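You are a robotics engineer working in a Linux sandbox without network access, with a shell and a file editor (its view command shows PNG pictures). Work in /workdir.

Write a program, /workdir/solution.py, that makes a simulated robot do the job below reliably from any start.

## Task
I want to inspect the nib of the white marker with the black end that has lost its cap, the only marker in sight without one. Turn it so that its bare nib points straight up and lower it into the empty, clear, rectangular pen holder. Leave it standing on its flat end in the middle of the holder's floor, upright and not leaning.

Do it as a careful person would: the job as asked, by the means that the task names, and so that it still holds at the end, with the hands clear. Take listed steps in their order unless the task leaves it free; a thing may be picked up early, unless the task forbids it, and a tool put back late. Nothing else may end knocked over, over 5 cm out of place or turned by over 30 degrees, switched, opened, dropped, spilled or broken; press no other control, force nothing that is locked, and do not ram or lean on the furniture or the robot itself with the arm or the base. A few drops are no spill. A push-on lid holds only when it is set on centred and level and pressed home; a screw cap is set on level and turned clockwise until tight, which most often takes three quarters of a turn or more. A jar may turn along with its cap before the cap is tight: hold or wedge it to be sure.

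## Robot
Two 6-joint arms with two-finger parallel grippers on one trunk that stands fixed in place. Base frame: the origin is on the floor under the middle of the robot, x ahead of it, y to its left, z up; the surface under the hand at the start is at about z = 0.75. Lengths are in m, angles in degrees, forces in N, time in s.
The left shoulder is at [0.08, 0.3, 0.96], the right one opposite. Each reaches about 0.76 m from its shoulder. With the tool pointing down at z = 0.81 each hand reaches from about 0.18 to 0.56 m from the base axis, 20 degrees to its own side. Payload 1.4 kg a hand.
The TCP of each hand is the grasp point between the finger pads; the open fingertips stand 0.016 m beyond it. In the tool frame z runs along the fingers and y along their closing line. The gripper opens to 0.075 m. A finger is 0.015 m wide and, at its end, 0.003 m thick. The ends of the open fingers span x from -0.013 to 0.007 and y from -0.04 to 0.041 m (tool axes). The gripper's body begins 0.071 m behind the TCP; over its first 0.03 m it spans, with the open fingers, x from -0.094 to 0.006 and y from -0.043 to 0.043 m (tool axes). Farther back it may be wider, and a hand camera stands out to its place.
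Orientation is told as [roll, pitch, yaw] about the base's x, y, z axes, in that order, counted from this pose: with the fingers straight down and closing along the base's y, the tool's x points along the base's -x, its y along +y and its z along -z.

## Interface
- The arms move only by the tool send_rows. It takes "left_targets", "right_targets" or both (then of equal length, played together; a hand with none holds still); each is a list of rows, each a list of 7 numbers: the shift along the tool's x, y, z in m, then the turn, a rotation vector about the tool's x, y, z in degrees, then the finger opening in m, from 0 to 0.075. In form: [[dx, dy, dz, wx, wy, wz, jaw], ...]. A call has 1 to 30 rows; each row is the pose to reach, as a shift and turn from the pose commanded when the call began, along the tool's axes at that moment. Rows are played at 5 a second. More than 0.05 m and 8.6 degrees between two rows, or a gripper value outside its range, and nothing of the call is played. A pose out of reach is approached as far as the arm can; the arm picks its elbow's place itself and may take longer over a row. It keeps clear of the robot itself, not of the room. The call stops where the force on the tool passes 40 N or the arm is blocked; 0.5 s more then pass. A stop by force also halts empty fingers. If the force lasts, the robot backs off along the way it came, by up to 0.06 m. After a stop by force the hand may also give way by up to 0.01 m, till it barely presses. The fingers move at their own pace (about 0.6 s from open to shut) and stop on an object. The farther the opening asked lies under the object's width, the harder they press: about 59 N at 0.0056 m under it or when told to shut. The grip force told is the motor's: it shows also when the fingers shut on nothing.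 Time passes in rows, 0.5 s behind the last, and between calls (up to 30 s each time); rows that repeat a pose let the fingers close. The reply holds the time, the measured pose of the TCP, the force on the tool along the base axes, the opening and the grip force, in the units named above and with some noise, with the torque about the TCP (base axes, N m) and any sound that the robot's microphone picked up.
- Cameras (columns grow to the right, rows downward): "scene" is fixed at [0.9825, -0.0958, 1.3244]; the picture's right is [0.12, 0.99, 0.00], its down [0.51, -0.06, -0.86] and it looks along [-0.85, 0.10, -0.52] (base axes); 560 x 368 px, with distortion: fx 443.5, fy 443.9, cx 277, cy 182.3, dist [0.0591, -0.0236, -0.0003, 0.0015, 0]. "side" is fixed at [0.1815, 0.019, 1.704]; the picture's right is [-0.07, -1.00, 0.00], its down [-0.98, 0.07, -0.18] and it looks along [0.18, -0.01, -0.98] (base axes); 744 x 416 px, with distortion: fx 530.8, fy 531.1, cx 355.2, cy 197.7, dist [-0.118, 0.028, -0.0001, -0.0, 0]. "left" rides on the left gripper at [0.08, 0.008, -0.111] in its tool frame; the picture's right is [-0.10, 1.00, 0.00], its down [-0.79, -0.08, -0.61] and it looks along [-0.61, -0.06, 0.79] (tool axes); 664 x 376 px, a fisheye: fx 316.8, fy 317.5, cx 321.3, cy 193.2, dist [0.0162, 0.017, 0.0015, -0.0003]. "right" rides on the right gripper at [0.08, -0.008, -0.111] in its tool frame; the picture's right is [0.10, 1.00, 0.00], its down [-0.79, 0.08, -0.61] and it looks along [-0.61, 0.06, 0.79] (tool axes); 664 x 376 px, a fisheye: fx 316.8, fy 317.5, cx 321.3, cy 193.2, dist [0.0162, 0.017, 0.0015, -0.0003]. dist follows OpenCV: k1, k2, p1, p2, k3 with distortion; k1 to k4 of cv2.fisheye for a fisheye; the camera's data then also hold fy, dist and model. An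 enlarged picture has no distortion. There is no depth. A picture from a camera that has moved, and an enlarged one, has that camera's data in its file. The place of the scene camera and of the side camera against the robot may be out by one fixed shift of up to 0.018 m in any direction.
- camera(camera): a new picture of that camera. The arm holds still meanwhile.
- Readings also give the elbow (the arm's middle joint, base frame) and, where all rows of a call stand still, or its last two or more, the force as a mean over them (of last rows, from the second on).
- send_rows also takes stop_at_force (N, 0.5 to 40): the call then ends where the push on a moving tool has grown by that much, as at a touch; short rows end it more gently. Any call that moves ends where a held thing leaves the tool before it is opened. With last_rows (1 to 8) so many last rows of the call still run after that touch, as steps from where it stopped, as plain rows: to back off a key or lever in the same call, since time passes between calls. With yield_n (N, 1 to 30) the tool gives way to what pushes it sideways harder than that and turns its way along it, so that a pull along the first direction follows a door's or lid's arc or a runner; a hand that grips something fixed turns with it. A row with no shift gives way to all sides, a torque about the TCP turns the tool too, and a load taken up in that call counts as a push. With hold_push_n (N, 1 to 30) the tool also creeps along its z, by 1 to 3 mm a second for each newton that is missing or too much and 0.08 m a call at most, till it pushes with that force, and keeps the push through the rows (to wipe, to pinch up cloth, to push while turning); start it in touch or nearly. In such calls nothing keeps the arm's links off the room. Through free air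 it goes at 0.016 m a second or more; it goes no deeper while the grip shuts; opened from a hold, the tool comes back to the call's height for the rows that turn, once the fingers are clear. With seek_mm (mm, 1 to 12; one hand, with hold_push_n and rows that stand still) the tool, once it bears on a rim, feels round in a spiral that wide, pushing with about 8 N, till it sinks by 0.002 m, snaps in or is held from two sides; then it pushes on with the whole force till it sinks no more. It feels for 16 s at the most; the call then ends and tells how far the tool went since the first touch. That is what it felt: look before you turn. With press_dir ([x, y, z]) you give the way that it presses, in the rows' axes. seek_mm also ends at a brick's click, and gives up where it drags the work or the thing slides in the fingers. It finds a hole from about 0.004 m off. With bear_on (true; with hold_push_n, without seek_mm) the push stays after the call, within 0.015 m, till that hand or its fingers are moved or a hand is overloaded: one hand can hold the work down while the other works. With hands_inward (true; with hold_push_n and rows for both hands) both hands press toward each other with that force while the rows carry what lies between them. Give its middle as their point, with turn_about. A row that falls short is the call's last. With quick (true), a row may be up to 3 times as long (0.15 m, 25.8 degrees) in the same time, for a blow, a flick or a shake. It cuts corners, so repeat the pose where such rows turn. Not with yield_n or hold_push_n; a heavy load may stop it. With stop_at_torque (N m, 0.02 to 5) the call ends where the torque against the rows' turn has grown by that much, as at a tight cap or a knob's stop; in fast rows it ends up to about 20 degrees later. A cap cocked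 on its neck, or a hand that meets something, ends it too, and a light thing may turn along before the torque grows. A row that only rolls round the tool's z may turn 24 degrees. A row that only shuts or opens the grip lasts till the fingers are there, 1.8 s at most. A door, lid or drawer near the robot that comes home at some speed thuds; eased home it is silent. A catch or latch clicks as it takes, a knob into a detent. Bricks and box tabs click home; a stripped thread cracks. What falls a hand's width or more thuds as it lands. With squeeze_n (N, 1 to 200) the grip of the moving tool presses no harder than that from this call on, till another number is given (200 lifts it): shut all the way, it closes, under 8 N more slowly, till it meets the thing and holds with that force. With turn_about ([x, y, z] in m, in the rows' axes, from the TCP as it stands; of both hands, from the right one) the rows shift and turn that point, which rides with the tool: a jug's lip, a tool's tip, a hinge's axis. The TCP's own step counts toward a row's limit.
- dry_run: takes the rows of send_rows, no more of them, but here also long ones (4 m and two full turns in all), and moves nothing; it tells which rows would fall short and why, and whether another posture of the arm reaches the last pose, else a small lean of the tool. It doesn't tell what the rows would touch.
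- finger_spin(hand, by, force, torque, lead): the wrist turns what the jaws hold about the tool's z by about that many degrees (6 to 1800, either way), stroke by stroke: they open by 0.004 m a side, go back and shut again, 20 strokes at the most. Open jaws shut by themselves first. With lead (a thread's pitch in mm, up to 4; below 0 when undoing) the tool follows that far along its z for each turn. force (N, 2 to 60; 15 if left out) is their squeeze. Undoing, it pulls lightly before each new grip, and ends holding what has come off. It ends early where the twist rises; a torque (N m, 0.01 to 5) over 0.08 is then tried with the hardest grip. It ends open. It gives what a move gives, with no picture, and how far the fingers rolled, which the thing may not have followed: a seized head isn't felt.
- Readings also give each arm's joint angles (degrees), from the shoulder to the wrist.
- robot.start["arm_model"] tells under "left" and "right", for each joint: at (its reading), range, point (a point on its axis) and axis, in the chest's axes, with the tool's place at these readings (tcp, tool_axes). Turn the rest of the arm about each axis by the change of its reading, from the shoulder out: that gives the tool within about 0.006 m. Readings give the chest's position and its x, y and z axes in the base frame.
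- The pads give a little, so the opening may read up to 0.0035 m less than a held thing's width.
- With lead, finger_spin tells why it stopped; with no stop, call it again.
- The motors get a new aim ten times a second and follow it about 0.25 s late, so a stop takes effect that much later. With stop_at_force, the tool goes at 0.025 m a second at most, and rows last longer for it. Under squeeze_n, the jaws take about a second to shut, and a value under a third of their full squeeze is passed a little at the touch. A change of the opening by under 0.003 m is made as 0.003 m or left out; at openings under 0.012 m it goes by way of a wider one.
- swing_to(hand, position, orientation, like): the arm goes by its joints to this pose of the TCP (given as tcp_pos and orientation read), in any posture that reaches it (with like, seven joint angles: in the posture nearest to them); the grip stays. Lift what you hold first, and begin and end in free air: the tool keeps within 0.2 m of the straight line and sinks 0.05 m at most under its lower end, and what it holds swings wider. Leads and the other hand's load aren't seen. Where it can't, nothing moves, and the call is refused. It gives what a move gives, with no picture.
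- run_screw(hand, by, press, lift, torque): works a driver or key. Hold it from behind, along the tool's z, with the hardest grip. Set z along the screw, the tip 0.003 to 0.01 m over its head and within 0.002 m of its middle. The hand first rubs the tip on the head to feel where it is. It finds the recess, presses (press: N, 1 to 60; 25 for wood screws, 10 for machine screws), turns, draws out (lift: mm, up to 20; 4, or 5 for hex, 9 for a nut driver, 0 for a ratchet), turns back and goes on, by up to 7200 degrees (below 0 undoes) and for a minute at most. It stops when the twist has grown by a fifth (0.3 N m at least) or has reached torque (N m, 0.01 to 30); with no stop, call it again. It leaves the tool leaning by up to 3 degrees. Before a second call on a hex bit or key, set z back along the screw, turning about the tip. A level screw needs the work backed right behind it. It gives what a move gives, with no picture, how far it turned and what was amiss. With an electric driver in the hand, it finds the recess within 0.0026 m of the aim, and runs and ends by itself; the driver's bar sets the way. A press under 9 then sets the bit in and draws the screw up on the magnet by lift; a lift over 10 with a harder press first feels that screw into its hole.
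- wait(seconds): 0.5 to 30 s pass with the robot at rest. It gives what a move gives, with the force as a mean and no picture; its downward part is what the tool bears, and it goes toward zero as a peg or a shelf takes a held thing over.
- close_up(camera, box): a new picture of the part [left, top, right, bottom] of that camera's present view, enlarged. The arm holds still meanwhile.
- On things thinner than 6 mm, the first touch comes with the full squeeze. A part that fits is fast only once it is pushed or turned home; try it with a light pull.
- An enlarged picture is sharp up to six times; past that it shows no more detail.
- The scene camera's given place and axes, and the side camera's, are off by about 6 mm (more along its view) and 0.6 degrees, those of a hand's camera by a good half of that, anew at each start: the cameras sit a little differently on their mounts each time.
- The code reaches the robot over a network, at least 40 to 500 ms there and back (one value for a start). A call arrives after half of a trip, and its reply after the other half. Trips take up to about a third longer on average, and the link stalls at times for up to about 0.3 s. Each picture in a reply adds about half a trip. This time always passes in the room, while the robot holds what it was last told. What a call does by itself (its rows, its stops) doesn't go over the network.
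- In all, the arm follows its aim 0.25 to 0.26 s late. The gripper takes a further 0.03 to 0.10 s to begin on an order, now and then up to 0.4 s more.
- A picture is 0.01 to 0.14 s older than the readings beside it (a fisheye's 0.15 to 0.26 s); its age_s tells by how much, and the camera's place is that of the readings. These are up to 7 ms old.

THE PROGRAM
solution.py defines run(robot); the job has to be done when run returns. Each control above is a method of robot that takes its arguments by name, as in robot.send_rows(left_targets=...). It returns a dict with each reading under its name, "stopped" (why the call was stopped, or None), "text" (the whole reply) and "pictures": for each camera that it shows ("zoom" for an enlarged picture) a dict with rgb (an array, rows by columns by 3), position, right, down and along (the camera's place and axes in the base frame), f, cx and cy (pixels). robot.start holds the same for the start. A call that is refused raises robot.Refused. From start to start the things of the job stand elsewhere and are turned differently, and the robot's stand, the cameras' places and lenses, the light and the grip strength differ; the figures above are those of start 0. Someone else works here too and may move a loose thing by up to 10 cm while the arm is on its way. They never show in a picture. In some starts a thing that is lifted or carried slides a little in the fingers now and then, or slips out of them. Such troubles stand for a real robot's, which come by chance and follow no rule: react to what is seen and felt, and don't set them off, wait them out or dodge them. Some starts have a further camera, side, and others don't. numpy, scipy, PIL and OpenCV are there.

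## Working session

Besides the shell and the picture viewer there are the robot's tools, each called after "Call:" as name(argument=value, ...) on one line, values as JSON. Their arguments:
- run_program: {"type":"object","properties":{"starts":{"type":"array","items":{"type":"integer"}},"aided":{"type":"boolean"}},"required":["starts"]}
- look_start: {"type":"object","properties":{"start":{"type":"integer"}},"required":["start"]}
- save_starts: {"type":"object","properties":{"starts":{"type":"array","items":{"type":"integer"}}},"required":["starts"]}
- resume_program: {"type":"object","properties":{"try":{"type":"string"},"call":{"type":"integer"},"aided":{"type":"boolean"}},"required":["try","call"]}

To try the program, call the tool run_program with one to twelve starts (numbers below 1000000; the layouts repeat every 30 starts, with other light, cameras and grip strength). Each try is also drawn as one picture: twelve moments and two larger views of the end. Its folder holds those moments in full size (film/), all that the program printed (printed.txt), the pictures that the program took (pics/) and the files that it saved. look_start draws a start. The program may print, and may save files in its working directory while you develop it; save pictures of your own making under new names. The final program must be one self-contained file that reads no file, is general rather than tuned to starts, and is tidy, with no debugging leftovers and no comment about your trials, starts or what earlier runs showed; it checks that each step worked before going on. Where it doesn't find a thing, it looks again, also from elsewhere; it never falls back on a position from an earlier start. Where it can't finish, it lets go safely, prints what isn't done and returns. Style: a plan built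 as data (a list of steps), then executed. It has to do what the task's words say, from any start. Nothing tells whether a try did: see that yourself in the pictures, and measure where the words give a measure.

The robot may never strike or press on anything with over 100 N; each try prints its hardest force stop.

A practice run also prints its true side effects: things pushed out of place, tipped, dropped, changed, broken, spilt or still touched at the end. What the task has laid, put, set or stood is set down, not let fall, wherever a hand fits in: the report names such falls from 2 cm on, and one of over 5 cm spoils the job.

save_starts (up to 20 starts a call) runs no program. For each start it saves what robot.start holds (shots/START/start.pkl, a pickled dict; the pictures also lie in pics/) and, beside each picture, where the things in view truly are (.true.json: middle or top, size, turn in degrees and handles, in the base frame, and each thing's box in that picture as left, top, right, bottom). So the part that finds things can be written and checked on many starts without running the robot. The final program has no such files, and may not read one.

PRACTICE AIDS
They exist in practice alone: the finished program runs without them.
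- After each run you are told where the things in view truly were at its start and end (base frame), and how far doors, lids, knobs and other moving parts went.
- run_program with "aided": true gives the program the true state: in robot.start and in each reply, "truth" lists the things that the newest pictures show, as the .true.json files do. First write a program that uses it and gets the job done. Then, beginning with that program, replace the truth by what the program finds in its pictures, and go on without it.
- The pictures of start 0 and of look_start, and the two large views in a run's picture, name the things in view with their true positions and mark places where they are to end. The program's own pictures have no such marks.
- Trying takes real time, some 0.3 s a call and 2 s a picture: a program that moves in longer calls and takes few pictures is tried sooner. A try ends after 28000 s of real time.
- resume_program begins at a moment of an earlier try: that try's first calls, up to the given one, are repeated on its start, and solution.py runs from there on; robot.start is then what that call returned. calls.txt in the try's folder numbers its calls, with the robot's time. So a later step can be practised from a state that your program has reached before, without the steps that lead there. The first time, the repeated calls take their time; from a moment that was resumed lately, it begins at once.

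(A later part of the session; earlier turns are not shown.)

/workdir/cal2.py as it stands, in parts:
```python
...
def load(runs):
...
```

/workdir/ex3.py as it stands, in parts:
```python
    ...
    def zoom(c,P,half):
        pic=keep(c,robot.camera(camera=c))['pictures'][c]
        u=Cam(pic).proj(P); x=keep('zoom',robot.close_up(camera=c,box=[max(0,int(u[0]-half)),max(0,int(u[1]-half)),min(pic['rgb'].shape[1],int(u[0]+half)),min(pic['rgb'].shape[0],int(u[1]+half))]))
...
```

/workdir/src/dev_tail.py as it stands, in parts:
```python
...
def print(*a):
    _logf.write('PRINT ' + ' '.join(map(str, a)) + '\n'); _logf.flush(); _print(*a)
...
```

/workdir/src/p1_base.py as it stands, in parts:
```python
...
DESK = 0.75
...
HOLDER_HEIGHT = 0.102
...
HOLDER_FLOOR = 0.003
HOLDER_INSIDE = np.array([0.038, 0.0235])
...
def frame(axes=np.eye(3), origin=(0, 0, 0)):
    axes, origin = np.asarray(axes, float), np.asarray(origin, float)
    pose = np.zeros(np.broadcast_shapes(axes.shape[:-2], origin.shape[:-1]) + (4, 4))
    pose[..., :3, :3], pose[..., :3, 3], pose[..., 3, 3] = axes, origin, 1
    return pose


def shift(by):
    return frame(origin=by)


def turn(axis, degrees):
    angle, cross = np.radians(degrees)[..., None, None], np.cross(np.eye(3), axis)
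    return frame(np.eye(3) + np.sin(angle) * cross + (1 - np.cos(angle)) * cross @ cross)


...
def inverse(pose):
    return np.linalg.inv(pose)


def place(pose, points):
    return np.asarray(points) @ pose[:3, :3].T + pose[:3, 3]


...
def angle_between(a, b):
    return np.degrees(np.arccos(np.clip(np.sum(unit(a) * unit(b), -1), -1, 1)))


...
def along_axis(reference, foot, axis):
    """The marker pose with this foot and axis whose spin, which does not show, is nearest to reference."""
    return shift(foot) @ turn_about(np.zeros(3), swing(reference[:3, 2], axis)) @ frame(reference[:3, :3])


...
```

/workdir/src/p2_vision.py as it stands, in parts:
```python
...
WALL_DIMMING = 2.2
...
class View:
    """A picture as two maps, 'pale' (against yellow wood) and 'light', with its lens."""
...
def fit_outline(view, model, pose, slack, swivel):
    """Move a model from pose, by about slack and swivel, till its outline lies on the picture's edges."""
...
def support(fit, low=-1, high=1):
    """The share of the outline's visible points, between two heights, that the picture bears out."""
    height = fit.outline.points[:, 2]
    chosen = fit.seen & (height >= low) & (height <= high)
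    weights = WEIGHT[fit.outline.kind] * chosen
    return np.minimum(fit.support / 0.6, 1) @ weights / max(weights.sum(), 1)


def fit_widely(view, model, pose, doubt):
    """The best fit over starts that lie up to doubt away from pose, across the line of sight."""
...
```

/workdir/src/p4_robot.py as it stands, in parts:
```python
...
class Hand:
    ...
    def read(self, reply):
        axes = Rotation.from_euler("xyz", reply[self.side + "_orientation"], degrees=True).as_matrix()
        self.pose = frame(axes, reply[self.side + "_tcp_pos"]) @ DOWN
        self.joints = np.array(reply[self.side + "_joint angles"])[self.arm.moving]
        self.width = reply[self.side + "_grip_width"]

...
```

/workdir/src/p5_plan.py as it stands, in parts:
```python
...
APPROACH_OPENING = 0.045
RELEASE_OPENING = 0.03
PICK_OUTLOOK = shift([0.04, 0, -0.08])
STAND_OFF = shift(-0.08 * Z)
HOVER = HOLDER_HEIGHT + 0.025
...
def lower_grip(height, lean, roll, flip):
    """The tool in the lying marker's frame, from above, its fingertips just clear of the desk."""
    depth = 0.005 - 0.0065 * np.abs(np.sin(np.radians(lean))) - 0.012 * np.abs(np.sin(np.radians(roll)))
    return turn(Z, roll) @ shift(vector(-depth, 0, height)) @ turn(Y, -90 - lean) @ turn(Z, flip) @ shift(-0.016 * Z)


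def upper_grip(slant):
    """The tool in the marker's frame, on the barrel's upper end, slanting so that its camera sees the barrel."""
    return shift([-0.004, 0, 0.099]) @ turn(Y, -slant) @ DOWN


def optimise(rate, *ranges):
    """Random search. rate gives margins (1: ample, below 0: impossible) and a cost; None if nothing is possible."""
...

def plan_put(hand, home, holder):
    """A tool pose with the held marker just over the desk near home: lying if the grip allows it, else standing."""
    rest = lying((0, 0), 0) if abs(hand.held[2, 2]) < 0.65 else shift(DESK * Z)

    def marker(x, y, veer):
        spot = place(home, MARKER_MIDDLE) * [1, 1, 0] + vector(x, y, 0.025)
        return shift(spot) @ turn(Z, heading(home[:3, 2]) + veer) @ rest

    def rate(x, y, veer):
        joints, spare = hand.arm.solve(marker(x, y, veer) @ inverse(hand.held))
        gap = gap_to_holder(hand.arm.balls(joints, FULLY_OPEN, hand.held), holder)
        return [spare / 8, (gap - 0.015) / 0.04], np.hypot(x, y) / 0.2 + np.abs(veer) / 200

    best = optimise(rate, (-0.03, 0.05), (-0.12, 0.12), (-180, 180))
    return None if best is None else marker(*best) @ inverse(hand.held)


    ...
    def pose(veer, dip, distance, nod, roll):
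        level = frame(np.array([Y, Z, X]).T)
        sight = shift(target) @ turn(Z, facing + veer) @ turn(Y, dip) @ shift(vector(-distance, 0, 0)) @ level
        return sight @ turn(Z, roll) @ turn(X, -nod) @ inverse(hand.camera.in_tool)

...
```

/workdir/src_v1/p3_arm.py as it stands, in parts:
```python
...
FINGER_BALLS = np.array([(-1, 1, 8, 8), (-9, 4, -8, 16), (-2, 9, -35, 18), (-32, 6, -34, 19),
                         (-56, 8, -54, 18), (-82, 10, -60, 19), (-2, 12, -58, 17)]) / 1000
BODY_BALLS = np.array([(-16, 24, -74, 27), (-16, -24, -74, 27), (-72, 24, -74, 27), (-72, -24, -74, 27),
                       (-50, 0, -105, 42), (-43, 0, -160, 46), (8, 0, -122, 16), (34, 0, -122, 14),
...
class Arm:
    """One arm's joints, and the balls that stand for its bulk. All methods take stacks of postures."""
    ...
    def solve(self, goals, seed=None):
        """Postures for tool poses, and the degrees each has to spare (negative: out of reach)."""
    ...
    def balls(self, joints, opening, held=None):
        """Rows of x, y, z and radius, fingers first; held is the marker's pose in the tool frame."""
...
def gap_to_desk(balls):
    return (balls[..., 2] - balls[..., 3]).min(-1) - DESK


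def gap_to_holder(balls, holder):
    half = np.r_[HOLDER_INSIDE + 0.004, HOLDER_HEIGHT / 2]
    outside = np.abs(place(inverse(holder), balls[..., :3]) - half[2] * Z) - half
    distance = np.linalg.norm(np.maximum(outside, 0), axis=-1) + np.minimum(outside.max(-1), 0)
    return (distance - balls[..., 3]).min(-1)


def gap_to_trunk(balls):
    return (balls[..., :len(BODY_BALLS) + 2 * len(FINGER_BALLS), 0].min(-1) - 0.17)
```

Call:
run_program(starts=[1012,20423,77725,310466,500127,864208])

```text
start 1012: the program ran to its end; ended at 149 s after 81 calls; force stops 0; side effects: none; picture: runs/020_start1012/film.png
truly, at the start (base frame, m): black dry-wipe marker middle [0.457, 0.087, 0.758], turned -167.0 degrees; pen holder middle [0.391, -0.173, 0.801], turned -86.0 degrees; scale tare key middle [0.673, 0.335, 0.766], slid to -0.0 (shut 0.0, open 0.002); charging pad middle [0.65, -0.485, 0.754], turned -90.0 degrees; scale power key middle [0.688, 0.446, 0.766], slid to -0.0 (shut 0.0, open 0.002); desk scale middle [0.756, 0.38, 0.759], turned -98.0 degrees; exercise book's left page middle [0.739, 0.099, 0.754], its own corners [[0.627, 0.154, 0.753], [0.644, 0.017, 0.752], [0.852, 0.044, 0.752], [0.835, 0.18, 0.756]], 100% lying open; exercise book cover middle [0.74, 0.097, 0.752], turned to 0.0 degrees (shut 180.0, open 0.0); charging pad lead middle [0.751, -0.528, 0.752]
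truly, at the end (base frame, m): black dry-wipe marker middle [0.391, -0.174, 0.817], turned 7.0 degrees; pen holder middle [0.391, -0.173, 0.801], turned -86.0 degrees; scale tare key middle [0.673, 0.335, 0.766], slid to -0.0 (shut 0.0, open 0.002); scale power key middle [0.688, 0.446, 0.766], slid to -0.0 (shut 0.0, open 0.002); charging pad middle [0.65, -0.485, 0.754], turned -90.0 degrees; desk scale middle [0.756, 0.38, 0.759], turned -98.0 degrees
truly, parts that move: scale tare key slides from 0 (shut) to 2 (open) mm: -0 at the start, -0 to -0 on the way, -0 at the end; scale power key slides from 0 (shut) to 2 (open) mm: -0 at the start, -0 to -0 on the way, -0 at the end; exercise book cover turns from 180 (shut) to 0 (open) degrees: 0 at the start, 0 to 0 on the way, 0 at the end
The marker stands nib up in the middle of the pen holder.
[149 c81] end

start 20423: the program ran to its end; ended at 150 s after 83 calls; force stops 0; side effects: none; picture: runs/020_start20423/film.png
truly, at the start (base frame, m): black dry-wipe marker middle [0.457, 0.087, 0.758], turned -167.0 degrees; pen holder middle [0.487, -0.058, 0.801], turned -168.0 degrees; scale tare key middle [0.673, 0.335, 0.766], slid to -0.0 (shut 0.0, open 0.002); charging pad middle [0.65, -0.485, 0.754], turned -90.0 degrees; scale power key middle [0.688, 0.446, 0.766], slid to -0.0 (shut 0.0, open 0.002); desk scale middle [0.756, 0.38, 0.759], turned -98.0 degrees; exercise book's left page middle [0.739, 0.099, 0.754], its own corners [[0.627, 0.154, 0.753], [0.644, 0.017, 0.752], [0.852, 0.044, 0.752], [0.835, 0.18, 0.756]], 100% lying open; exercise book cover middle [0.74, 0.097, 0.752], turned to 0.0 degrees (shut 180.0, open 0.0); charging pad lead middle [0.751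, -0.528, 0.752]
truly, at the end (base frame, m): black dry-wipe marker middle [0.485, -0.06, 0.817], turned 7.0 degrees; pen holder middle [0.487, -0.058, 0.801], turned -168.0 degrees; scale tare key middle [0.673, 0.335, 0.766], slid to -0.0 (shut 0.0, open 0.002); charging pad middle [0.65, -0.485, 0.754], turned -90.0 degrees; scale power key middle [0.688, 0.446, 0.766], slid to -0.0 (shut 0.0, open 0.002); desk scale middle [0.756, 0.38, 0.759], turned -98.0 degrees
truly, parts that move: scale tare key slides from 0 (shut) to 2 (open) mm: -0 at the start, -0 to -0 on the way, -0 at the end; scale power key slides from 0 (shut) to 2 (open) mm: -0 at the start, -0 to -0 on the way, -0 at the end; exercise book cover turns from 180 (shut) to 0 (open) degrees: 0 at the start, 0 to 0 on the way, 0 at the end; controller back button slides from 0 (shut) to 2 (open) mm: -0 at the start, -0 to -0 on the way, -0 at the end; controller pairing button slides from 0 (shut) to 2 (open) mm: -0 at the start, -0 to -0 on the way, -0 at the end
The marker stands nib up in the middle of the pen holder.
[150 c83] end

start 77725: the program ran to its end; ended at 111 s after 80 calls; force stops 0; side effects: none; picture: runs/020_start77725/film.png
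truly, at the start (base frame, m): black dry-wipe marker middle [0.457, 0.087, 0.758], turned -167.0 degrees; pen holder middle [0.51, -0.063, 0.801], turned 136.0 degrees; right desk drawer middle [0.529, -0.17, 0.652], slid to 0.0 (shut 0.0, open 0.32); scale tare key middle [0.673, 0.335, 0.766], slid to -0.0 (shut 0.0, open 0.002); charging pad middle [0.65, -0.485, 0.754], turned -90.0 degrees; scale power key middle [0.688, 0.446, 0.766], slid to -0.0 (shut 0.0, open 0.002); desk scale middle [0.756, 0.38, 0.759], turned -98.0 degrees; exercise book's left page middle [0.739, 0.099, 0.754], its own corners [[0.627, 0.154, 0.753], [0.644, 0.017, 0.752], [0.852, 0.044, 0.752], [0.835, 0.18, 0.756]], 100% lying open; exercise book cover middle [0.74, 0.097, 0.752], turned to 0.0 degrees (shut 180.0, open 0.0); charging pad lead middle [0.751, -0.528, 0.752]
truly, at the end (base frame, m): black dry-wipe marker middle [0.509, -0.066, 0.817], turned 85.0 degrees; pen holder middle [0.51, -0.063, 0.801], turned 136.0 degrees; scale tare key middle [0.673, 0.335, 0.766], slid to -0.0 (shut 0.0, open 0.002); scale power key middle [0.688, 0.446, 0.766], slid to -0.0 (shut 0.0, open 0.002); charging pad middle [0.65, -0.485, 0.754], turned -90.0 degrees; right desk drawer middle [0.529, -0.17, 0.652], slid to 0.0 (shut 0.0, open 0.32); desk scale middle [0.756, 0.38, 0.759], turned -98.0 degrees
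truly, parts that move: right desk drawer slides from 0 (shut) to 320 (open) mm: 0 at the start, 0 to 0 on the way, 0 at the end; scale tare key slides from 0 (shut) to 2 (open) mm: -0 at the start, -0 to -0 on the way, -0 at the end; scale power key slides from 0 (shut) to 2 (open) mm: -0 at the start, -0 to -0 on the way, -0 at the end; exercise book cover turns from 180 (shut) to 0 (open) degrees: 0 at the start, 0 to 0 on the way, 0 at the end; controller back button slides from 0 (shut) to 2 (open) mm: -0 at the start, -0 to -0 on the way, -0 at the end; controller pairing button slides from 0 (shut) to 2 (open) mm: -0 at the start, -0 to -0 on the way, -0 at the end; thumb stick turns from 0 (shut) to 20 (open) degrees: 0 at the start, 0 to 0 on the way, 0 at the end
The marker stands nib up in the middle of the pen holder.
[110 c80] end

start 310466: the program ran to its end; ended at 135 s after 67 calls; force stops 0; side effects: none; picture: runs/020_start310466/film.png
truly, at the start (base frame, m): black dry-wipe marker middle [0.457, 0.087, 0.758], turned -167.0 degrees; pen holder middle [0.461, -0.193, 0.801], turned 68.0 degrees; scale tare key middle [0.673, 0.335, 0.766], slid to -0.0 (shut 0.0, open 0.002); charging pad middle [0.65, -0.485, 0.754], turned -90.0 degrees; scale power key middle [0.688, 0.446, 0.766], slid to -0.0 (shut 0.0, open 0.002); desk scale middle [0.756, 0.38, 0.759], turned -98.0 degrees; exercise book's left page middle [0.739, 0.099, 0.754], its own corners [[0.627, 0.154, 0.753], [0.644, 0.017, 0.752], [0.852, 0.044, 0.752], [0.835, 0.18, 0.756]], 100% lying open; exercise book cover middle [0.74, 0.097, 0.752], turned to 0.0 degrees (shut 180.0, open 0.0); charging pad lead middle [0.751, -0.528, 0.752]
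truly, at the end (base frame, m): black dry-wipe marker middle [0.461, -0.193, 0.817], turned 131.0 degrees; pen holder middle [0.461, -0.193, 0.801], turned 69.0 degrees; scale tare key middle [0.673, 0.335, 0.766], slid to -0.0 (shut 0.0, open 0.002); scale power key middle [0.688, 0.446, 0.766], slid to -0.0 (shut 0.0, open 0.002); charging pad middle [0.65, -0.485, 0.754], turned -90.0 degrees; desk scale middle [0.756, 0.38, 0.759], turned -98.0 degrees
truly, parts that move: scale tare key slides from 0 (shut) to 2 (open) mm: -0 at the start, -0 to -0 on the way, -0 at the end; scale power key slides from 0 (shut) to 2 (open) mm: -0 at the start, -0 to -0 on the way, -0 at the end; exercise book cover turns from 180 (shut) to 0 (open) degrees: 0 at the start, 0 to 0 on the way, 0 at the end; controller back button slides from 0 (shut) to 2 (open) mm: -0 at the start, -0 to -0 on the way, -0 at the end; controller pairing button slides from 0 (shut) to 2 (open) mm: -0 at the start, -0 to -0 on the way, -0 at the end
The marker stands nib up in the middle of the pen holder.
[135 c67] end

start 500127: the program ran to its end; ended at 101 s after 65 calls; force stops 0; side effects: none; picture: runs/020_start500127/film.png
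truly, at the start (base frame, m): black dry-wipe marker middle [0.457, 0.037, 0.758], turned -167.0 degrees; pen holder middle [0.475, -0.174, 0.801], turned -59.0 degrees; scale tare key middle [0.673, 0.285, 0.766], slid to -0.0 (shut 0.0, open 0.002); scale power key middle [0.688, 0.396, 0.766], slid to -0.0 (shut 0.0, open 0.002); charging pad middle [0.65, -0.535, 0.754], turned -90.0 degrees; desk scale middle [0.756, 0.33, 0.759], turned -98.0 degrees; exercise book's right page middle [0.757, -0.09, 0.754], its own corners [[0.644, -0.034, 0.752], [0.661, -0.171, 0.754], [0.87, -0.145, 0.753], [0.852, -0.008, 0.752]], 100% lying open; exercise book middle [0.757, -0.091, 0.752], turned -83.0 degrees; exercise book's left page middle [0.739, 0.049, 0.754], its own corners [[0.627, 0.104, 0.753], [0.644, -0.033, 0.752], [0.852, -0.006, 0.752], [0.835, 0.13, 0.756]], 100% lying open; exercise book cover middle [0.74, 0.047, 0.752], turned to 0.0 degrees (shut 180.0, open 0.0)
truly, at the end (base frame, m): black dry-wipe marker middle [0.478, -0.175, 0.817], turned 112.0 degrees; pen holder middle [0.475, -0.174, 0.801], turned -59.0 degrees; scale tare key middle [0.673, 0.285, 0.766], slid to -0.0 (shut 0.0, open 0.002); scale power key middle [0.688, 0.396, 0.766], slid to -0.0 (shut 0.0, open 0.002); desk scale middle [0.756, 0.33, 0.759], turned -98.0 degrees; charging pad middle [0.65, -0.535, 0.754], turned -90.0 degrees
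truly, parts that move: scale tare key slides from 0 (shut) to 2 (open) mm: -0 at the start, -0 to -0 on the way, -0 at the end; scale power key slides from 0 (shut) to 2 (open) mm: -0 at the start, -0 to -0 on the way, -0 at the end; exercise book cover turns from 180 (shut) to 0 (open) degrees: 0 at the start, 0 to 0 on the way, 0 at the end
The marker stands nib up in the middle of the pen holder.
[101 c65] end

start 864208: the program ran to its end; ended at 147 s after 88 calls; force stops 0; side effects: none; picture: runs/020_start864208/film.png
truly, at the start (base frame, m): black dry-wipe marker middle [0.507, 0.137, 0.758], turned -167.0 degrees; pen holder middle [0.449, -0.104, 0.801], turned -86.0 degrees; right desk drawer middle [0.579, -0.12, 0.652], slid to 0.0 (shut 0.0, open 0.32); charging pad middle [0.7, -0.435, 0.754], turned -90.0 degrees; scale tare key middle [0.723, 0.385, 0.766], slid to -0.0 (shut 0.0, open 0.002); scale power key middle [0.738, 0.496, 0.766], slid to -0.0 (shut 0.0, open 0.002); left desk drawer middle [0.579, 0.6, 0.652], slid to 0.0 (shut 0.0, open 0.32); exercise book's left page middle [0.789, 0.149, 0.754], its own corners [[0.677, 0.204, 0.753], [0.694, 0.067, 0.752], [0.902, 0.094, 0.752], [0.885, 0.23, 0.756]], 100% lying open; exercise book cover middle [0.79, 0.147, 0.752], turned to 0.0 degrees (shut 180.0, open 0.0); desk scale middle [0.806, 0.43, 0.759], turned -98.0 degrees
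truly, at the end (base frame, m): black dry-wipe marker middle [0.452, -0.103, 0.817], turned 120.0 degrees; pen holder middle [0.449, -0.104, 0.801], turned -86.0 degrees; charging pad middle [0.7, -0.435, 0.754], turned -90.0 degrees
truly, parts that move: right desk drawer slides from 0 (shut) to 320 (open) mm: 0 at the start, 0 to 0 on the way, 0 at the end; scale tare key slides from 0 (shut) to 2 (open) mm: -0 at the start, -0 to -0 on the way, -0 at the end; scale power key slides from 0 (shut) to 2 (open) mm: -0 at the start, -0 to -0 on the way, -0 at the end; left desk drawer slides from 0 (shut) to 320 (open) mm: 0 at the start, 0 to 0 on the way, 0 at the end; exercise book cover turns from 180 (shut) to 0 (open) degrees: 0 at the start, 0 to 0 on the way, 0 at the end
The marker stands nib up in the middle of the pen holder.
[147 c88] end
```

```bash
cd /workdir && ls runs/019_start13/pics | tail -8; tail -5 runs/019_start13/dev.txt; tail -3 runs/019_start15/dev.txt; cat runs/019_start13/pics/069_zoom.json; cat cal2.py | head -40
```

```text
066_side.json
066_side.png
067_zoom.json
067_zoom.png
068_side.json
068_side.png
069_zoom.json
069_zoom.png
      want pos [ 430.  -299.9 1052.9] q [-0.  5. 85. 60. 90. -0.] range [-0.   3.5 85.  37.5 86.9 -2.8] [ 16.6   5.  103.9  60.   90.   -0. ]
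    c49 right rows 7 pos [ 431.  -296.1 1053.6] w 74.4 F [-3.6  0.  -3.5] q [ 0.7  5.2 84.6 60.2 90.2  0.1]
[103 c49] == find_holder
[103 c51]   search side pen holder [ 438.4 -145.4  823. ] z [ -0.1  -0.4 100. ] yaw -172
[103 c53] end TRUE mid [-21.4  14.7  67. ] tilt 15 hyaw -173.0 (c53)
[104 c48] == find_holder
[104 c50]   search side pen holder [475.6 -91.1 832.3] z [ -0.4   0.4 100. ] yaw -90
[104 c52] end TRUE mid [ 8. -7. 60.] tilt 36 hyaw -90.0 (c52)
{"position": [0.813, 0.3833, 1.4078], "right": [-0.6768, 0.7362, 0.0], "down": [0.4382, 0.4028, -0.8036], "along": [-0.5916, -0.5439, -0.5952], "f": 1502.4, "cx": 519.7, "cy": -5.5, "age_s": 0.065}# benchmark of in-holder marker fits: error percentiles against truth
import pickle,sys,glob,re
from multiprocessing import Pool
SRC=''.join(open(f'src/{p}.py').read() for p in('p1_base','p2_vision'))
exec(SRC)
np.set_printoptions(precision=2,suppress=True,linewidth=200)
def load(runs):
    D=[]
    for run in runs:
        F=pickle.load(open(f'{run}/fits.pkl','rb'))
        for h in F:
            if h['kind']!='H' or h['sup']<.55 or h['step'] not in('lower','set_down'): continue
            m=[g for g in F if g['n']==h['n'] and g['kind']!='H']
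            if not m: continue
            m=m[0]; t=h['truth']; M,H=t['black dry-wipe marker'],t['pen holder']
            if M['n']!=h['n'] or M['tilt']>1: continue
            yaw=H['yaw']+180*(abs((heading(h['pose'][:3,0])-H['yaw']+180)%360-180)>90)
            true=place(inverse(shift([*H['centre'][:2],DESK])@turn(Z,yaw)),M['centre'])
            if true[2]>.16: continue
            v=View(dict(h['pic'],rgb=cv2.imread(f"{run}/z{h['n']:03d}.png")[...,::-1])); v.eye=h['eye']
            D.append((run,h,m,v,true))
    return D
D=load(sorted(glob.glob('runs/01[56]_*')))
def one(edits):
    s=SRC
    for a,b in edits: assert a in s,a; s=s.replace(a,b)
    g={}; exec(s,g); R={}
    for run,h,m,v,true in D:
        model=g['marker_outline'] if m['kind']=='M' else (lambda e:g['marker_outline'](e,(-1,.075)))
        f=g['fit_widely'](v,model,m['guess'],m['doubt'])
        rel=inverse(h['pose'])@f.pose; eye=place(inverse(h['pose']),v.eye); fw=unit((true-eye)*[1,1,0]); A=np.array([fw,np.cross(Z,fw),Z])
        e=A@(place(rel,.064*Z)-true)*1000; ax=np.degrees(A@rel[:3,2])[:2]
        off=shift(v.axes[:,0]*0.022)@m['guess']; f2=g['fit_outline'](v,model,off,.003,3)
        R.setdefault(h['cam'],[]).append([abs(e[1]),abs(ax[1]),np.hypot(e[0],e[2]),abs(ax[0]),g['support'](f),g['support'](f2)])
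    out=str([b[-70:] for a,b in edits])
    for c,r in sorted(R.items()):
        r=np.array(r); p=lambda k,q:np.percentile(r[:,k],q)
        out+=f"\n   {c:5s} {len(r)} lat {p(0,[50,95,100])} lean {p(1,[50,95,100])} depth {p(2,[50,95])} pitch {p(3,[50,95])} sup {p(4,[0,5,25,50])} false {p(5,[50,95,100])}"
    return out
def evaluate(*variants):
```

```bash
cd /workdir && rm -rf src_v2 && cp -r src src_v2 && cat > ih.py <<'EOF'
import json,time,sys
exec(''.join(open(f'src/{p}.py').read() for p in('p1_base','p2_vision','p3_arm')))
np.set_printoptions(precision=1,suppress=True,linewidth=200)
spots=[np.array(s)*(HOLDER_INSIDE-0.012) for s in product((-1,0,1),repeat=2)]
REST=[along_axis(np.eye(4),[*f,HOLDER_FLOOR],[*(t-f),0.097]) for f,t in product(spots,spots)]
import glob
for run in sorted(glob.glob('runs/019_*')):
    p=sorted(glob.glob(run+'/pics/*zoom.png'))[-1]
    pic=json.load(open(p[:-3]+'json')); pic['rgb']=cv2.imread(p)[...,::-1]
    v=View(pic); L=open(run+'/dev.txt').read().split('\n'); 
    l=[x for x in L if 'search side pen holder' in x][-1]; import re
    n=[float(x) for x in re.findall(r'-?\d+\.?\d*',l.split('holder')[1])]
    H=shift([n[0]/1000,n[1]/1000,DESK])@turn(Z,n[-1])
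    hf=fit_widely(v,holder_outline,H,0.04); print(run,support(hf),L[-2])
    v.maps*=WALL_DIMMING
    t0=time.time(); F=[fit_outline(v,marker_outline,hf.pose@g,0.005,4) for g in REST]; print('t',time.time()-t0)
    for i in np.argsort([-support(f) for f in F])[:6]:
        f=F[i]; r=inverse(hf.pose)@f.pose
        print(f'  {i} sup {support(f):.2f} nib {support(f,low=.104):.2f} foot {support(f,high=.01):.2f}',r[:3,3]*1000,place(r,.064*Z)*1000,angle_between(r[:3,2],Z).round())
EOF
python3 ih.py
```

```text
runs/019_start13 0.8004703357855373 [103 c53] end TRUE mid [-21.4  14.7  67. ] tilt 15 hyaw -173.0 (c53)
t 7.64095139503479
  37 sup 0.88 nib 1.00 foot 0.77 [-7.3  8.9  8.8] [-23.6  11.6  70.6] 15.0
  46 sup 0.88 nib 1.00 foot 0.76 [-6.3 10.1  7.3] [-22.5  12.9  69.2] 15.0
  38 sup 0.88 nib 1.00 foot 0.76 [-5.3 11.2  5.7] [-21.3  14.3  67.6] 15.0
  47 sup 0.88 nib 1.00 foot 0.75 [-4.6 12.   4.7] [-20.6  15.2  66.5] 15.0
  68 sup 0.87 nib 1.00 foot 0.73 [-0.  17.1 -2.2] [-15.6  21.   59.8] 15.0
  45 sup 0.77 nib 0.62 foot 0.70 [-4.  13.5  4.9] [-24.7   6.1  65. ] 20.0
runs/019_start15 0.7707970787237269 [104 c52] end TRUE mid [ 8. -7. 60.] tilt 36 hyaw -90.0 (c52)
t 6.926050186157227
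  24 sup 0.92 nib 1.00 foot 0.93 [-25.7   9.8   8.4] [ 6.5 -4.7 61.8] 33.0
  16 sup 0.92 nib 1.00 foot 0.91 [-25.4   9.6   8.7] [ 4.7 -2.4 63.9] 30.0
  15 sup 0.92 nib 1.00 foot 0.91 [-24.5   8.3   7.1] [ 6.9 -5.2 61.2] 32.0
  7 sup 0.92 nib 1.00 foot 0.89 [-24.5   8.4   7.6] [ 5.3 -3.3 63. ] 30.0
  26 sup 0.92 nib 1.00 foot 0.91 [-27.3  12.2  11.6] [ 1.8  1.3 67.5] 29.0
  8 sup 0.92 nib 1.00 foot 0.89 [-25.5   9.7   9.3] [ 3.4 -0.7 65.5] 29.0
runs/019_start16 0.7411106390298958 [122 c71] end TRUE mid [ 2.   1.1 67. ] tilt 0 hyaw -55.0 (c71)
t 7.242644548416138
  47 sup 0.85 nib 0.93 foot 0.90 [0.4 5.6 7.8] [ 0.5  6.1 71.8] 0.0
  49 sup 0.84 nib 0.93 foot 0.89 [1.  1.4 3.4] [ 1.2  1.3 67.4] 0.0
  50 sup 0.84 nib 0.93 foot 0.89 [0.4 5.2 7.4] [ 0.6  5.6 71.4] 0.0
  39 sup 0.84 nib 0.93 foot 0.88 [ 1.9 -3.9 -2. ] [ 2.2 -4.6 62. ] 1.0
  40 sup 0.84 nib 0.93 foot 0.88 [ 1.3 -0.1  1.9] [ 1.5 -0.2 65.9] 0.0
  41 sup 0.84 nib 0.93 foot 0.88 [0.7 3.3 5.5] [ 0.9  3.7 69.5] 0.0
runs/019_start17 0.02835261363392458 [126 c70] end TRUE mid [ 0.3 -1.4 67. ] tilt 0 hyaw 31.0 (c70)
t 6.559560775756836
  6 sup 0.24 nib 0.40 foot 0.32 [-23.7 -13.8   5.7] [  7.4 -12.7  61.6] 29.0
  16 sup 0.24 nib 0.38 foot 0.31 [-28.6  -3.   13.4] [ 9.   0.  65.1] 36.0
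  18 sup 0.21 nib 0.05 foot 0.36 [-32.7   0.1  -1.1] [-29.3 -10.   62. ] 10.0
  22 sup 0.21 nib 0.08 foot 0.45 [-36.1  -0.   -1.3] [-16.6  -0.5  59.7] 18.0
  15 sup 0.21 nib 0.33 foot 0.26 [-24.3   1.    5.8] [ 7.  -7.3 61. ] 30.0
  21 sup 0.20 nib 0.03 foot 0.38 [-35.6   1.4  -1.7] [-16.1  -8.9  58.4] 20.0
runs/019_start19 0.8519464418926137 [157 c101] end TRUE mid [ 2.2  0.2 67. ] tilt 0 hyaw 21.0 (c101)
t 7.877608776092529
  44 sup 0.89 nib 1.00 foot 0.98 [2.9 1.5 4.7] [ 3.2  4.2 68.7] 2.0
  50 sup 0.88 nib 1.00 foot 0.98 [2.9 1.3 4.4] [ 3.1  2.9 68.3] 1.0
  41 sup 0.88 nib 1.00 foot 0.97 [2.9 1.2 4.5] [ 3.1  3.4 68.4] 2.0
  45 sup 0.88 nib 1.00 foot 1.00 [ 2.6 -1.4  1. ] [  1.5 -10.7  64.4] 8.0
  35 sup 0.88 nib 1.00 foot 0.97 [2.8 1.2 4.7] [ 3.2  4.2 68.6] 3.0
  32 sup 0.88 nib 1.00 foot 0.97 [2.8 1.  4.5] [ 3.1  3.5 68.4] 2.0
runs/019_start20 0.954692575882407 [103 c66] end TRUE mid [-0.  0. 67.] tilt 0 hyaw 89.0 (c66)
t 6.918300151824951
  49 sup 0.86 nib 0.97 foot 0.77 [-1.2  0.5  1.1] [-1.3  1.1 65.1] 1.0
  50 sup 0.86 nib 0.96 foot 0.77 [-2.1  1.7 -1.4] [-2.3  2.6 62.6] 1.0
  39 sup 0.86 nib 0.97 foot 0.77 [ 0.4 -1.7  5.4] [ 0.4 -1.3 69.4] 0.0
  40 sup 0.86 nib 0.96 foot 0.77 [-0.6 -0.4  2.8] [-0.6  0.2 66.8] 1.0
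  30 sup 0.85 nib 0.96 foot 0.77 [ 1.  -2.6  7. ] [ 1.  -2.2 71. ] 0.0
  41 sup 0.85 nib 0.94 foot 0.76 [-1.7  1.1 -0.4] [-1.9  2.  63.6] 1.0
```

```bash
cd /workdir && python3 - <<'EOF'
import re
p='src/p3_arm.py'; s=open(p).read()
s=s.replace('''BODY_BALLS = np.array(''','''FINGER_EDGES = np.vstack([np.linspace((6, 3, 16), (10, 12, -35), 20),
                          np.linspace((-7, 3, 16), (-53, 12, -33), 25)]) / 1000
BODY_BALLS = np.array(''')
s=s.replace('''def gap_to_trunk(balls):
    return (balls[..., :len(BODY_BALLS) + 2 * len(FINGER_BALLS), 0].min(-1) - 0.17)
''','''def gap_to_walls(tool, opening):
    """How far the fingers keep from the holder's thin walls while they shut; tool is in the holder's frame."""
    finger = np.vstack([FINGER_EDGES + y * Y for y in np.linspace(0.004, opening / 2, 4)])
    points = np.vstack([finger, finger * [1, -1, 1]]) @ np.swapaxes(tool[..., :3, :3], -1, -2) + tool[..., None, :3, 3]
    beside = np.abs((np.abs(points[..., :2]) - HOLDER_INSIDE - 0.002).max(-1))
    return np.hypot(beside, np.maximum(points[..., 2] - HOLDER_HEIGHT + 0.002, 0)).min(-1) - 0.002


def gap_to_trunk(balls):
    return balls[..., :len(BODY_BALLS) + 2 * len(FINGER_BALLS), 0].min(-1) - 0.17
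''')
open(p,'w').write(s)
p='src/p5_plan.py'; s=open(p).read()
s=s.replace('''def plan_put(''','''def plan_take_out(hand, holder, relative, flip):
    """A spin of the marker that stands or leans in the holder, and a grip by which it can be laid down."""
    def grip(height, lean):
        return lower_grip(height, lean, 0, flip) @ shift(0.003 * Z)

    def rate(spin, height, lean):
        tool = relative @ turn(Z, spin) @ grip(height, lean)
        margins = [(gap_to_walls(tool, NARROW_OPENING) + 0.001) / 0.008]
        for pose in (holder @ tool, holder @ tool @ STAND_OFF, shift(HOVER * Z) @ holder @ tool):
            joints, spare = hand.arm.solve(pose)
            body = hand.arm.balls(joints, NARROW_OPENING)[:, 2 * len(FINGER_BALLS):]
            margins += [spare / 6, (np.minimum(gap_to_holder(body, holder), gap_to_desk(body)) - 0.005) / 0.01]
        return margins, np.abs(height - 0.095) / 0.1

    best = optimise(rate, (-180, 180), (0.06, 0.111), (-38, 10))
    return None if best is None else (best[0], grip(*best[1:]))


def plan_put(''')
s=s.replace("RELEASE_OPENING = 0.03\n","RELEASE_OPENING = 0.03\nNARROW_OPENING = 0.026\n")
open(p,'w').write(s)
EOF
cat > ih2.py <<'EOF'
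import pickle,time,sys
exec(''.join(open(f'src/{p}.py').read() for p in('p1_base','p2_vision','p3_arm','p4_robot','p5_plan')))
np.set_printoptions(precision=1,suppress=True,linewidth=200)
st=pickle.load(open('shots/0/start.pkl','rb'))
class H: pass
hands=[]
for side in('left','right'):
    h=H(); h.arm=Arm(st,side); h.side=side; hands.append(h)
print(lower_grip(.1,30,0,0)[:3,:3].round(2), upper_grip(52)[:3,:3].round(2))
rng=np.random.default_rng(1)
I=HOLDER_INSIDE-0.0083
for k in range(16):
    holder=shift([rng.uniform(.385,.575),rng.uniform(-.24,0),DESK])@turn(Z,rng.uniform(0,180))
    foot=rng.uniform(-1,1,2)*I
    if k%4==0: top=foot
    elif k%4==1: foot=I*rng.choice([-1,1],2); top=-foot
    elif k%4==2: top=I*rng.choice([-1,1],2)*[.95,.9]
    else: foot=foot*.4; top=np.array([rng.uniform(-.6,.6)*I[0],I[1]])
    rel=along_axis(np.eye(4),[*foot,HOLDER_FLOOR],[*(top-foot),.099])
    out=f'{k} tilt {angle_between(rel[:3,2],Z):.0f} foot {foot*1000}'
    t0=time.time()
    for h,flip in product(hands,(0,180)):
        r=plan_take_out(h,holder,rel,flip)
        if r is None: out+=' |  -'; continue
        tool=rel@turn(Z,r[0])@r[1]
        out+=f' | gap {gap_to_walls(tool,NARROW_OPENING)*1000:.1f} h {place(r[1],.011*Z)[2]*1000:.0f} sl {angle_between(r[1][:3,2],-Z):.0f} dip {90-angle_between(tool[:3,2],-Z):.0f}'
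    print(out, round(time.time()-t0,1))
EOF
python3 ih2.py
```

```text
[[-0.5  0.  -0.9]
 [ 0.   1.   0. ]
 [ 0.9  0.  -0.5]] [[-0.6  0.   0.8]
 [ 0.   1.   0. ]
 [-0.8  0.  -0.6]]
0 tilt 0 foot [26.6 -5.7] |  - | gap 6.2 h 111 sl 80 dip 10 |  - | gap 6.5 h 111 sl 81 dip 9 2.6
1 tilt 34 foot [29.7 15.2] |  - |  - |  - |  - 2.0
2 tilt 23 foot [-11.7  -1.4] |  - |  - |  - |  - 2.0
3 tilt 11 foot [ 5.9 -2.7] |  - | gap 1.9 h 111 sl 80 dip 3 |  - |  - 2.2
4 tilt 0 foot [ 2.4 -6.8] |  - | gap 7.1 h 110 sl 80 dip 10 |  - | gap 7.1 h 109 sl 80 dip 10 2.1
5 tilt 34 foot [-29.7  15.2] |  - |  - |  - |  - 1.8
6 tilt 18 foot [ 1.7 -1.2] |  - | gap -0.7 h 110 sl 85 dip 15 |  - |  - 2.5
7 tilt 7 foot [-5.7  4.1] |  - | gap 4.5 h 111 sl 80 dip 3 |  - | gap 3.3 h 111 sl 80 dip 7 2.7
8 tilt 0 foot [19.   5.6] |  - | gap 7.0 h 111 sl 80 dip 10 |  - | gap 7.0 h 111 sl 80 dip 10 2.4
9 tilt 34 foot [-29.7  15.2] |  - |  - |  - |  - 2.3
10 tilt 27 foot [-13.4 -15. ] |  - |  - |  - |  - 2.6
11 tilt 13 foot [-6.8  1.7] |  - | gap 0.3 h 111 sl 80 dip 6 |  - | gap 2.1 h 111 sl 80 dip 22 2.3
12 tilt 0 foot [23.4 -2.3] |  - | gap 7.1 h 111 sl 80 dip 10 |  - | gap 6.9 h 111 sl 80 dip 10 2.5
13 tilt 34 foot [-29.7  15.2] |  - |  - |  - |  - 2.5
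14 tilt 15 foot [-17.1  10.1] |  - | gap -0.2 h 111 sl 89 dip 14 |  - | gap 0.6 h 111 sl 80 dip 25 1.8
15 tilt 8 foot [-4.4  2.3] |  - | gap 3.4 h 111 sl 80 dip 2 |  - | gap 3.8 h 111 sl 80 dip 4 2.0
```

```bash
cd /workdir && sed -i 's/(0.06, 0.111), (-38, 10))/(0.06, 0.111), (-10, 38))/' src/p5_plan.py && python3 ih2.py
```

```text
[[-0.5  0.  -0.9]
 [ 0.   1.   0. ]
 [ 0.9  0.  -0.5]] [[-0.6  0.   0.8]
 [ 0.   1.   0. ]
 [-0.8  0.  -0.6]]
0 tilt 0 foot [26.6 -5.7] | gap -0.6 h 112 sl 52 dip 38 | gap 7.3 h 112 sl 52 dip 38 | gap 2.4 h 112 sl 52 dip 38 | gap 7.3 h 112 sl 52 dip 38 2.4
1 tilt 34 foot [29.7 15.2] |  - |  - |  - |  - 2.3
2 tilt 23 foot [-11.7  -1.4] |  - | gap -1.0 h 112 sl 52 dip 18 | gap 0.6 h 112 sl 52 dip 56 | gap 0.4 h 112 sl 52 dip 57 2.3
3 tilt 11 foot [ 5.9 -2.7] |  - | gap 6.7 h 112 sl 52 dip 27 | gap -0.8 h 89 sl 58 dip 22 | gap 6.7 h 112 sl 52 dip 27 2.3
4 tilt 0 foot [ 2.4 -6.8] |  - | gap 7.1 h 102 sl 58 dip 32 |  - | gap 7.8 h 96 sl 52 dip 38 2.3
5 tilt 34 foot [-29.7  15.2] |  - |  - |  - |  - 2.3
6 tilt 18 foot [ 1.7 -1.2] |  - | gap 0.3 h 112 sl 61 dip 11 |  - | gap 0.8 h 112 sl 56 dip 16 1.7
7 tilt 7 foot [-5.7  4.1] |  - | gap 7.1 h 111 sl 54 dip 30 | gap 2.3 h 112 sl 52 dip 39 | gap 7.0 h 111 sl 52 dip 31 1.5
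8 tilt 0 foot [19.   5.6] |  - | gap 7.4 h 109 sl 53 dip 37 | gap -0.1 h 112 sl 53 dip 37 | gap 6.8 h 102 sl 55 dip 35 1.5
9 tilt 34 foot [-29.7  15.2] |  - |  - |  - |  - 2.2
10 tilt 27 foot [-13.4 -15. ] |  - |  - |  - |  - 2.5
11 tilt 13 foot [-6.8  1.7] |  - | gap 6.3 h 112 sl 52 dip 28 |  - | gap 2.7 h 112 sl 54 dip 48 2.2
12 tilt 0 foot [23.4 -2.3] |  - | gap 7.2 h 111 sl 73 dip 17 | gap -0.7 h 112 sl 52 dip 38 | gap 7.1 h 106 sl 52 dip 38 2.3
13 tilt 34 foot [-29.7  15.2] |  - |  - |  - |  - 2.4
14 tilt 15 foot [-17.1  10.1] |  - | gap -0.2 h 111 sl 92 dip 10 |  - | gap 2.5 h 112 sl 52 dip 53 1.7
15 tilt 8 foot [-4.4  2.3] |  - | gap 6.2 h 112 sl 65 dip 17 |  - | gap 7.1 h 112 sl 53 dip 29 1.9
```

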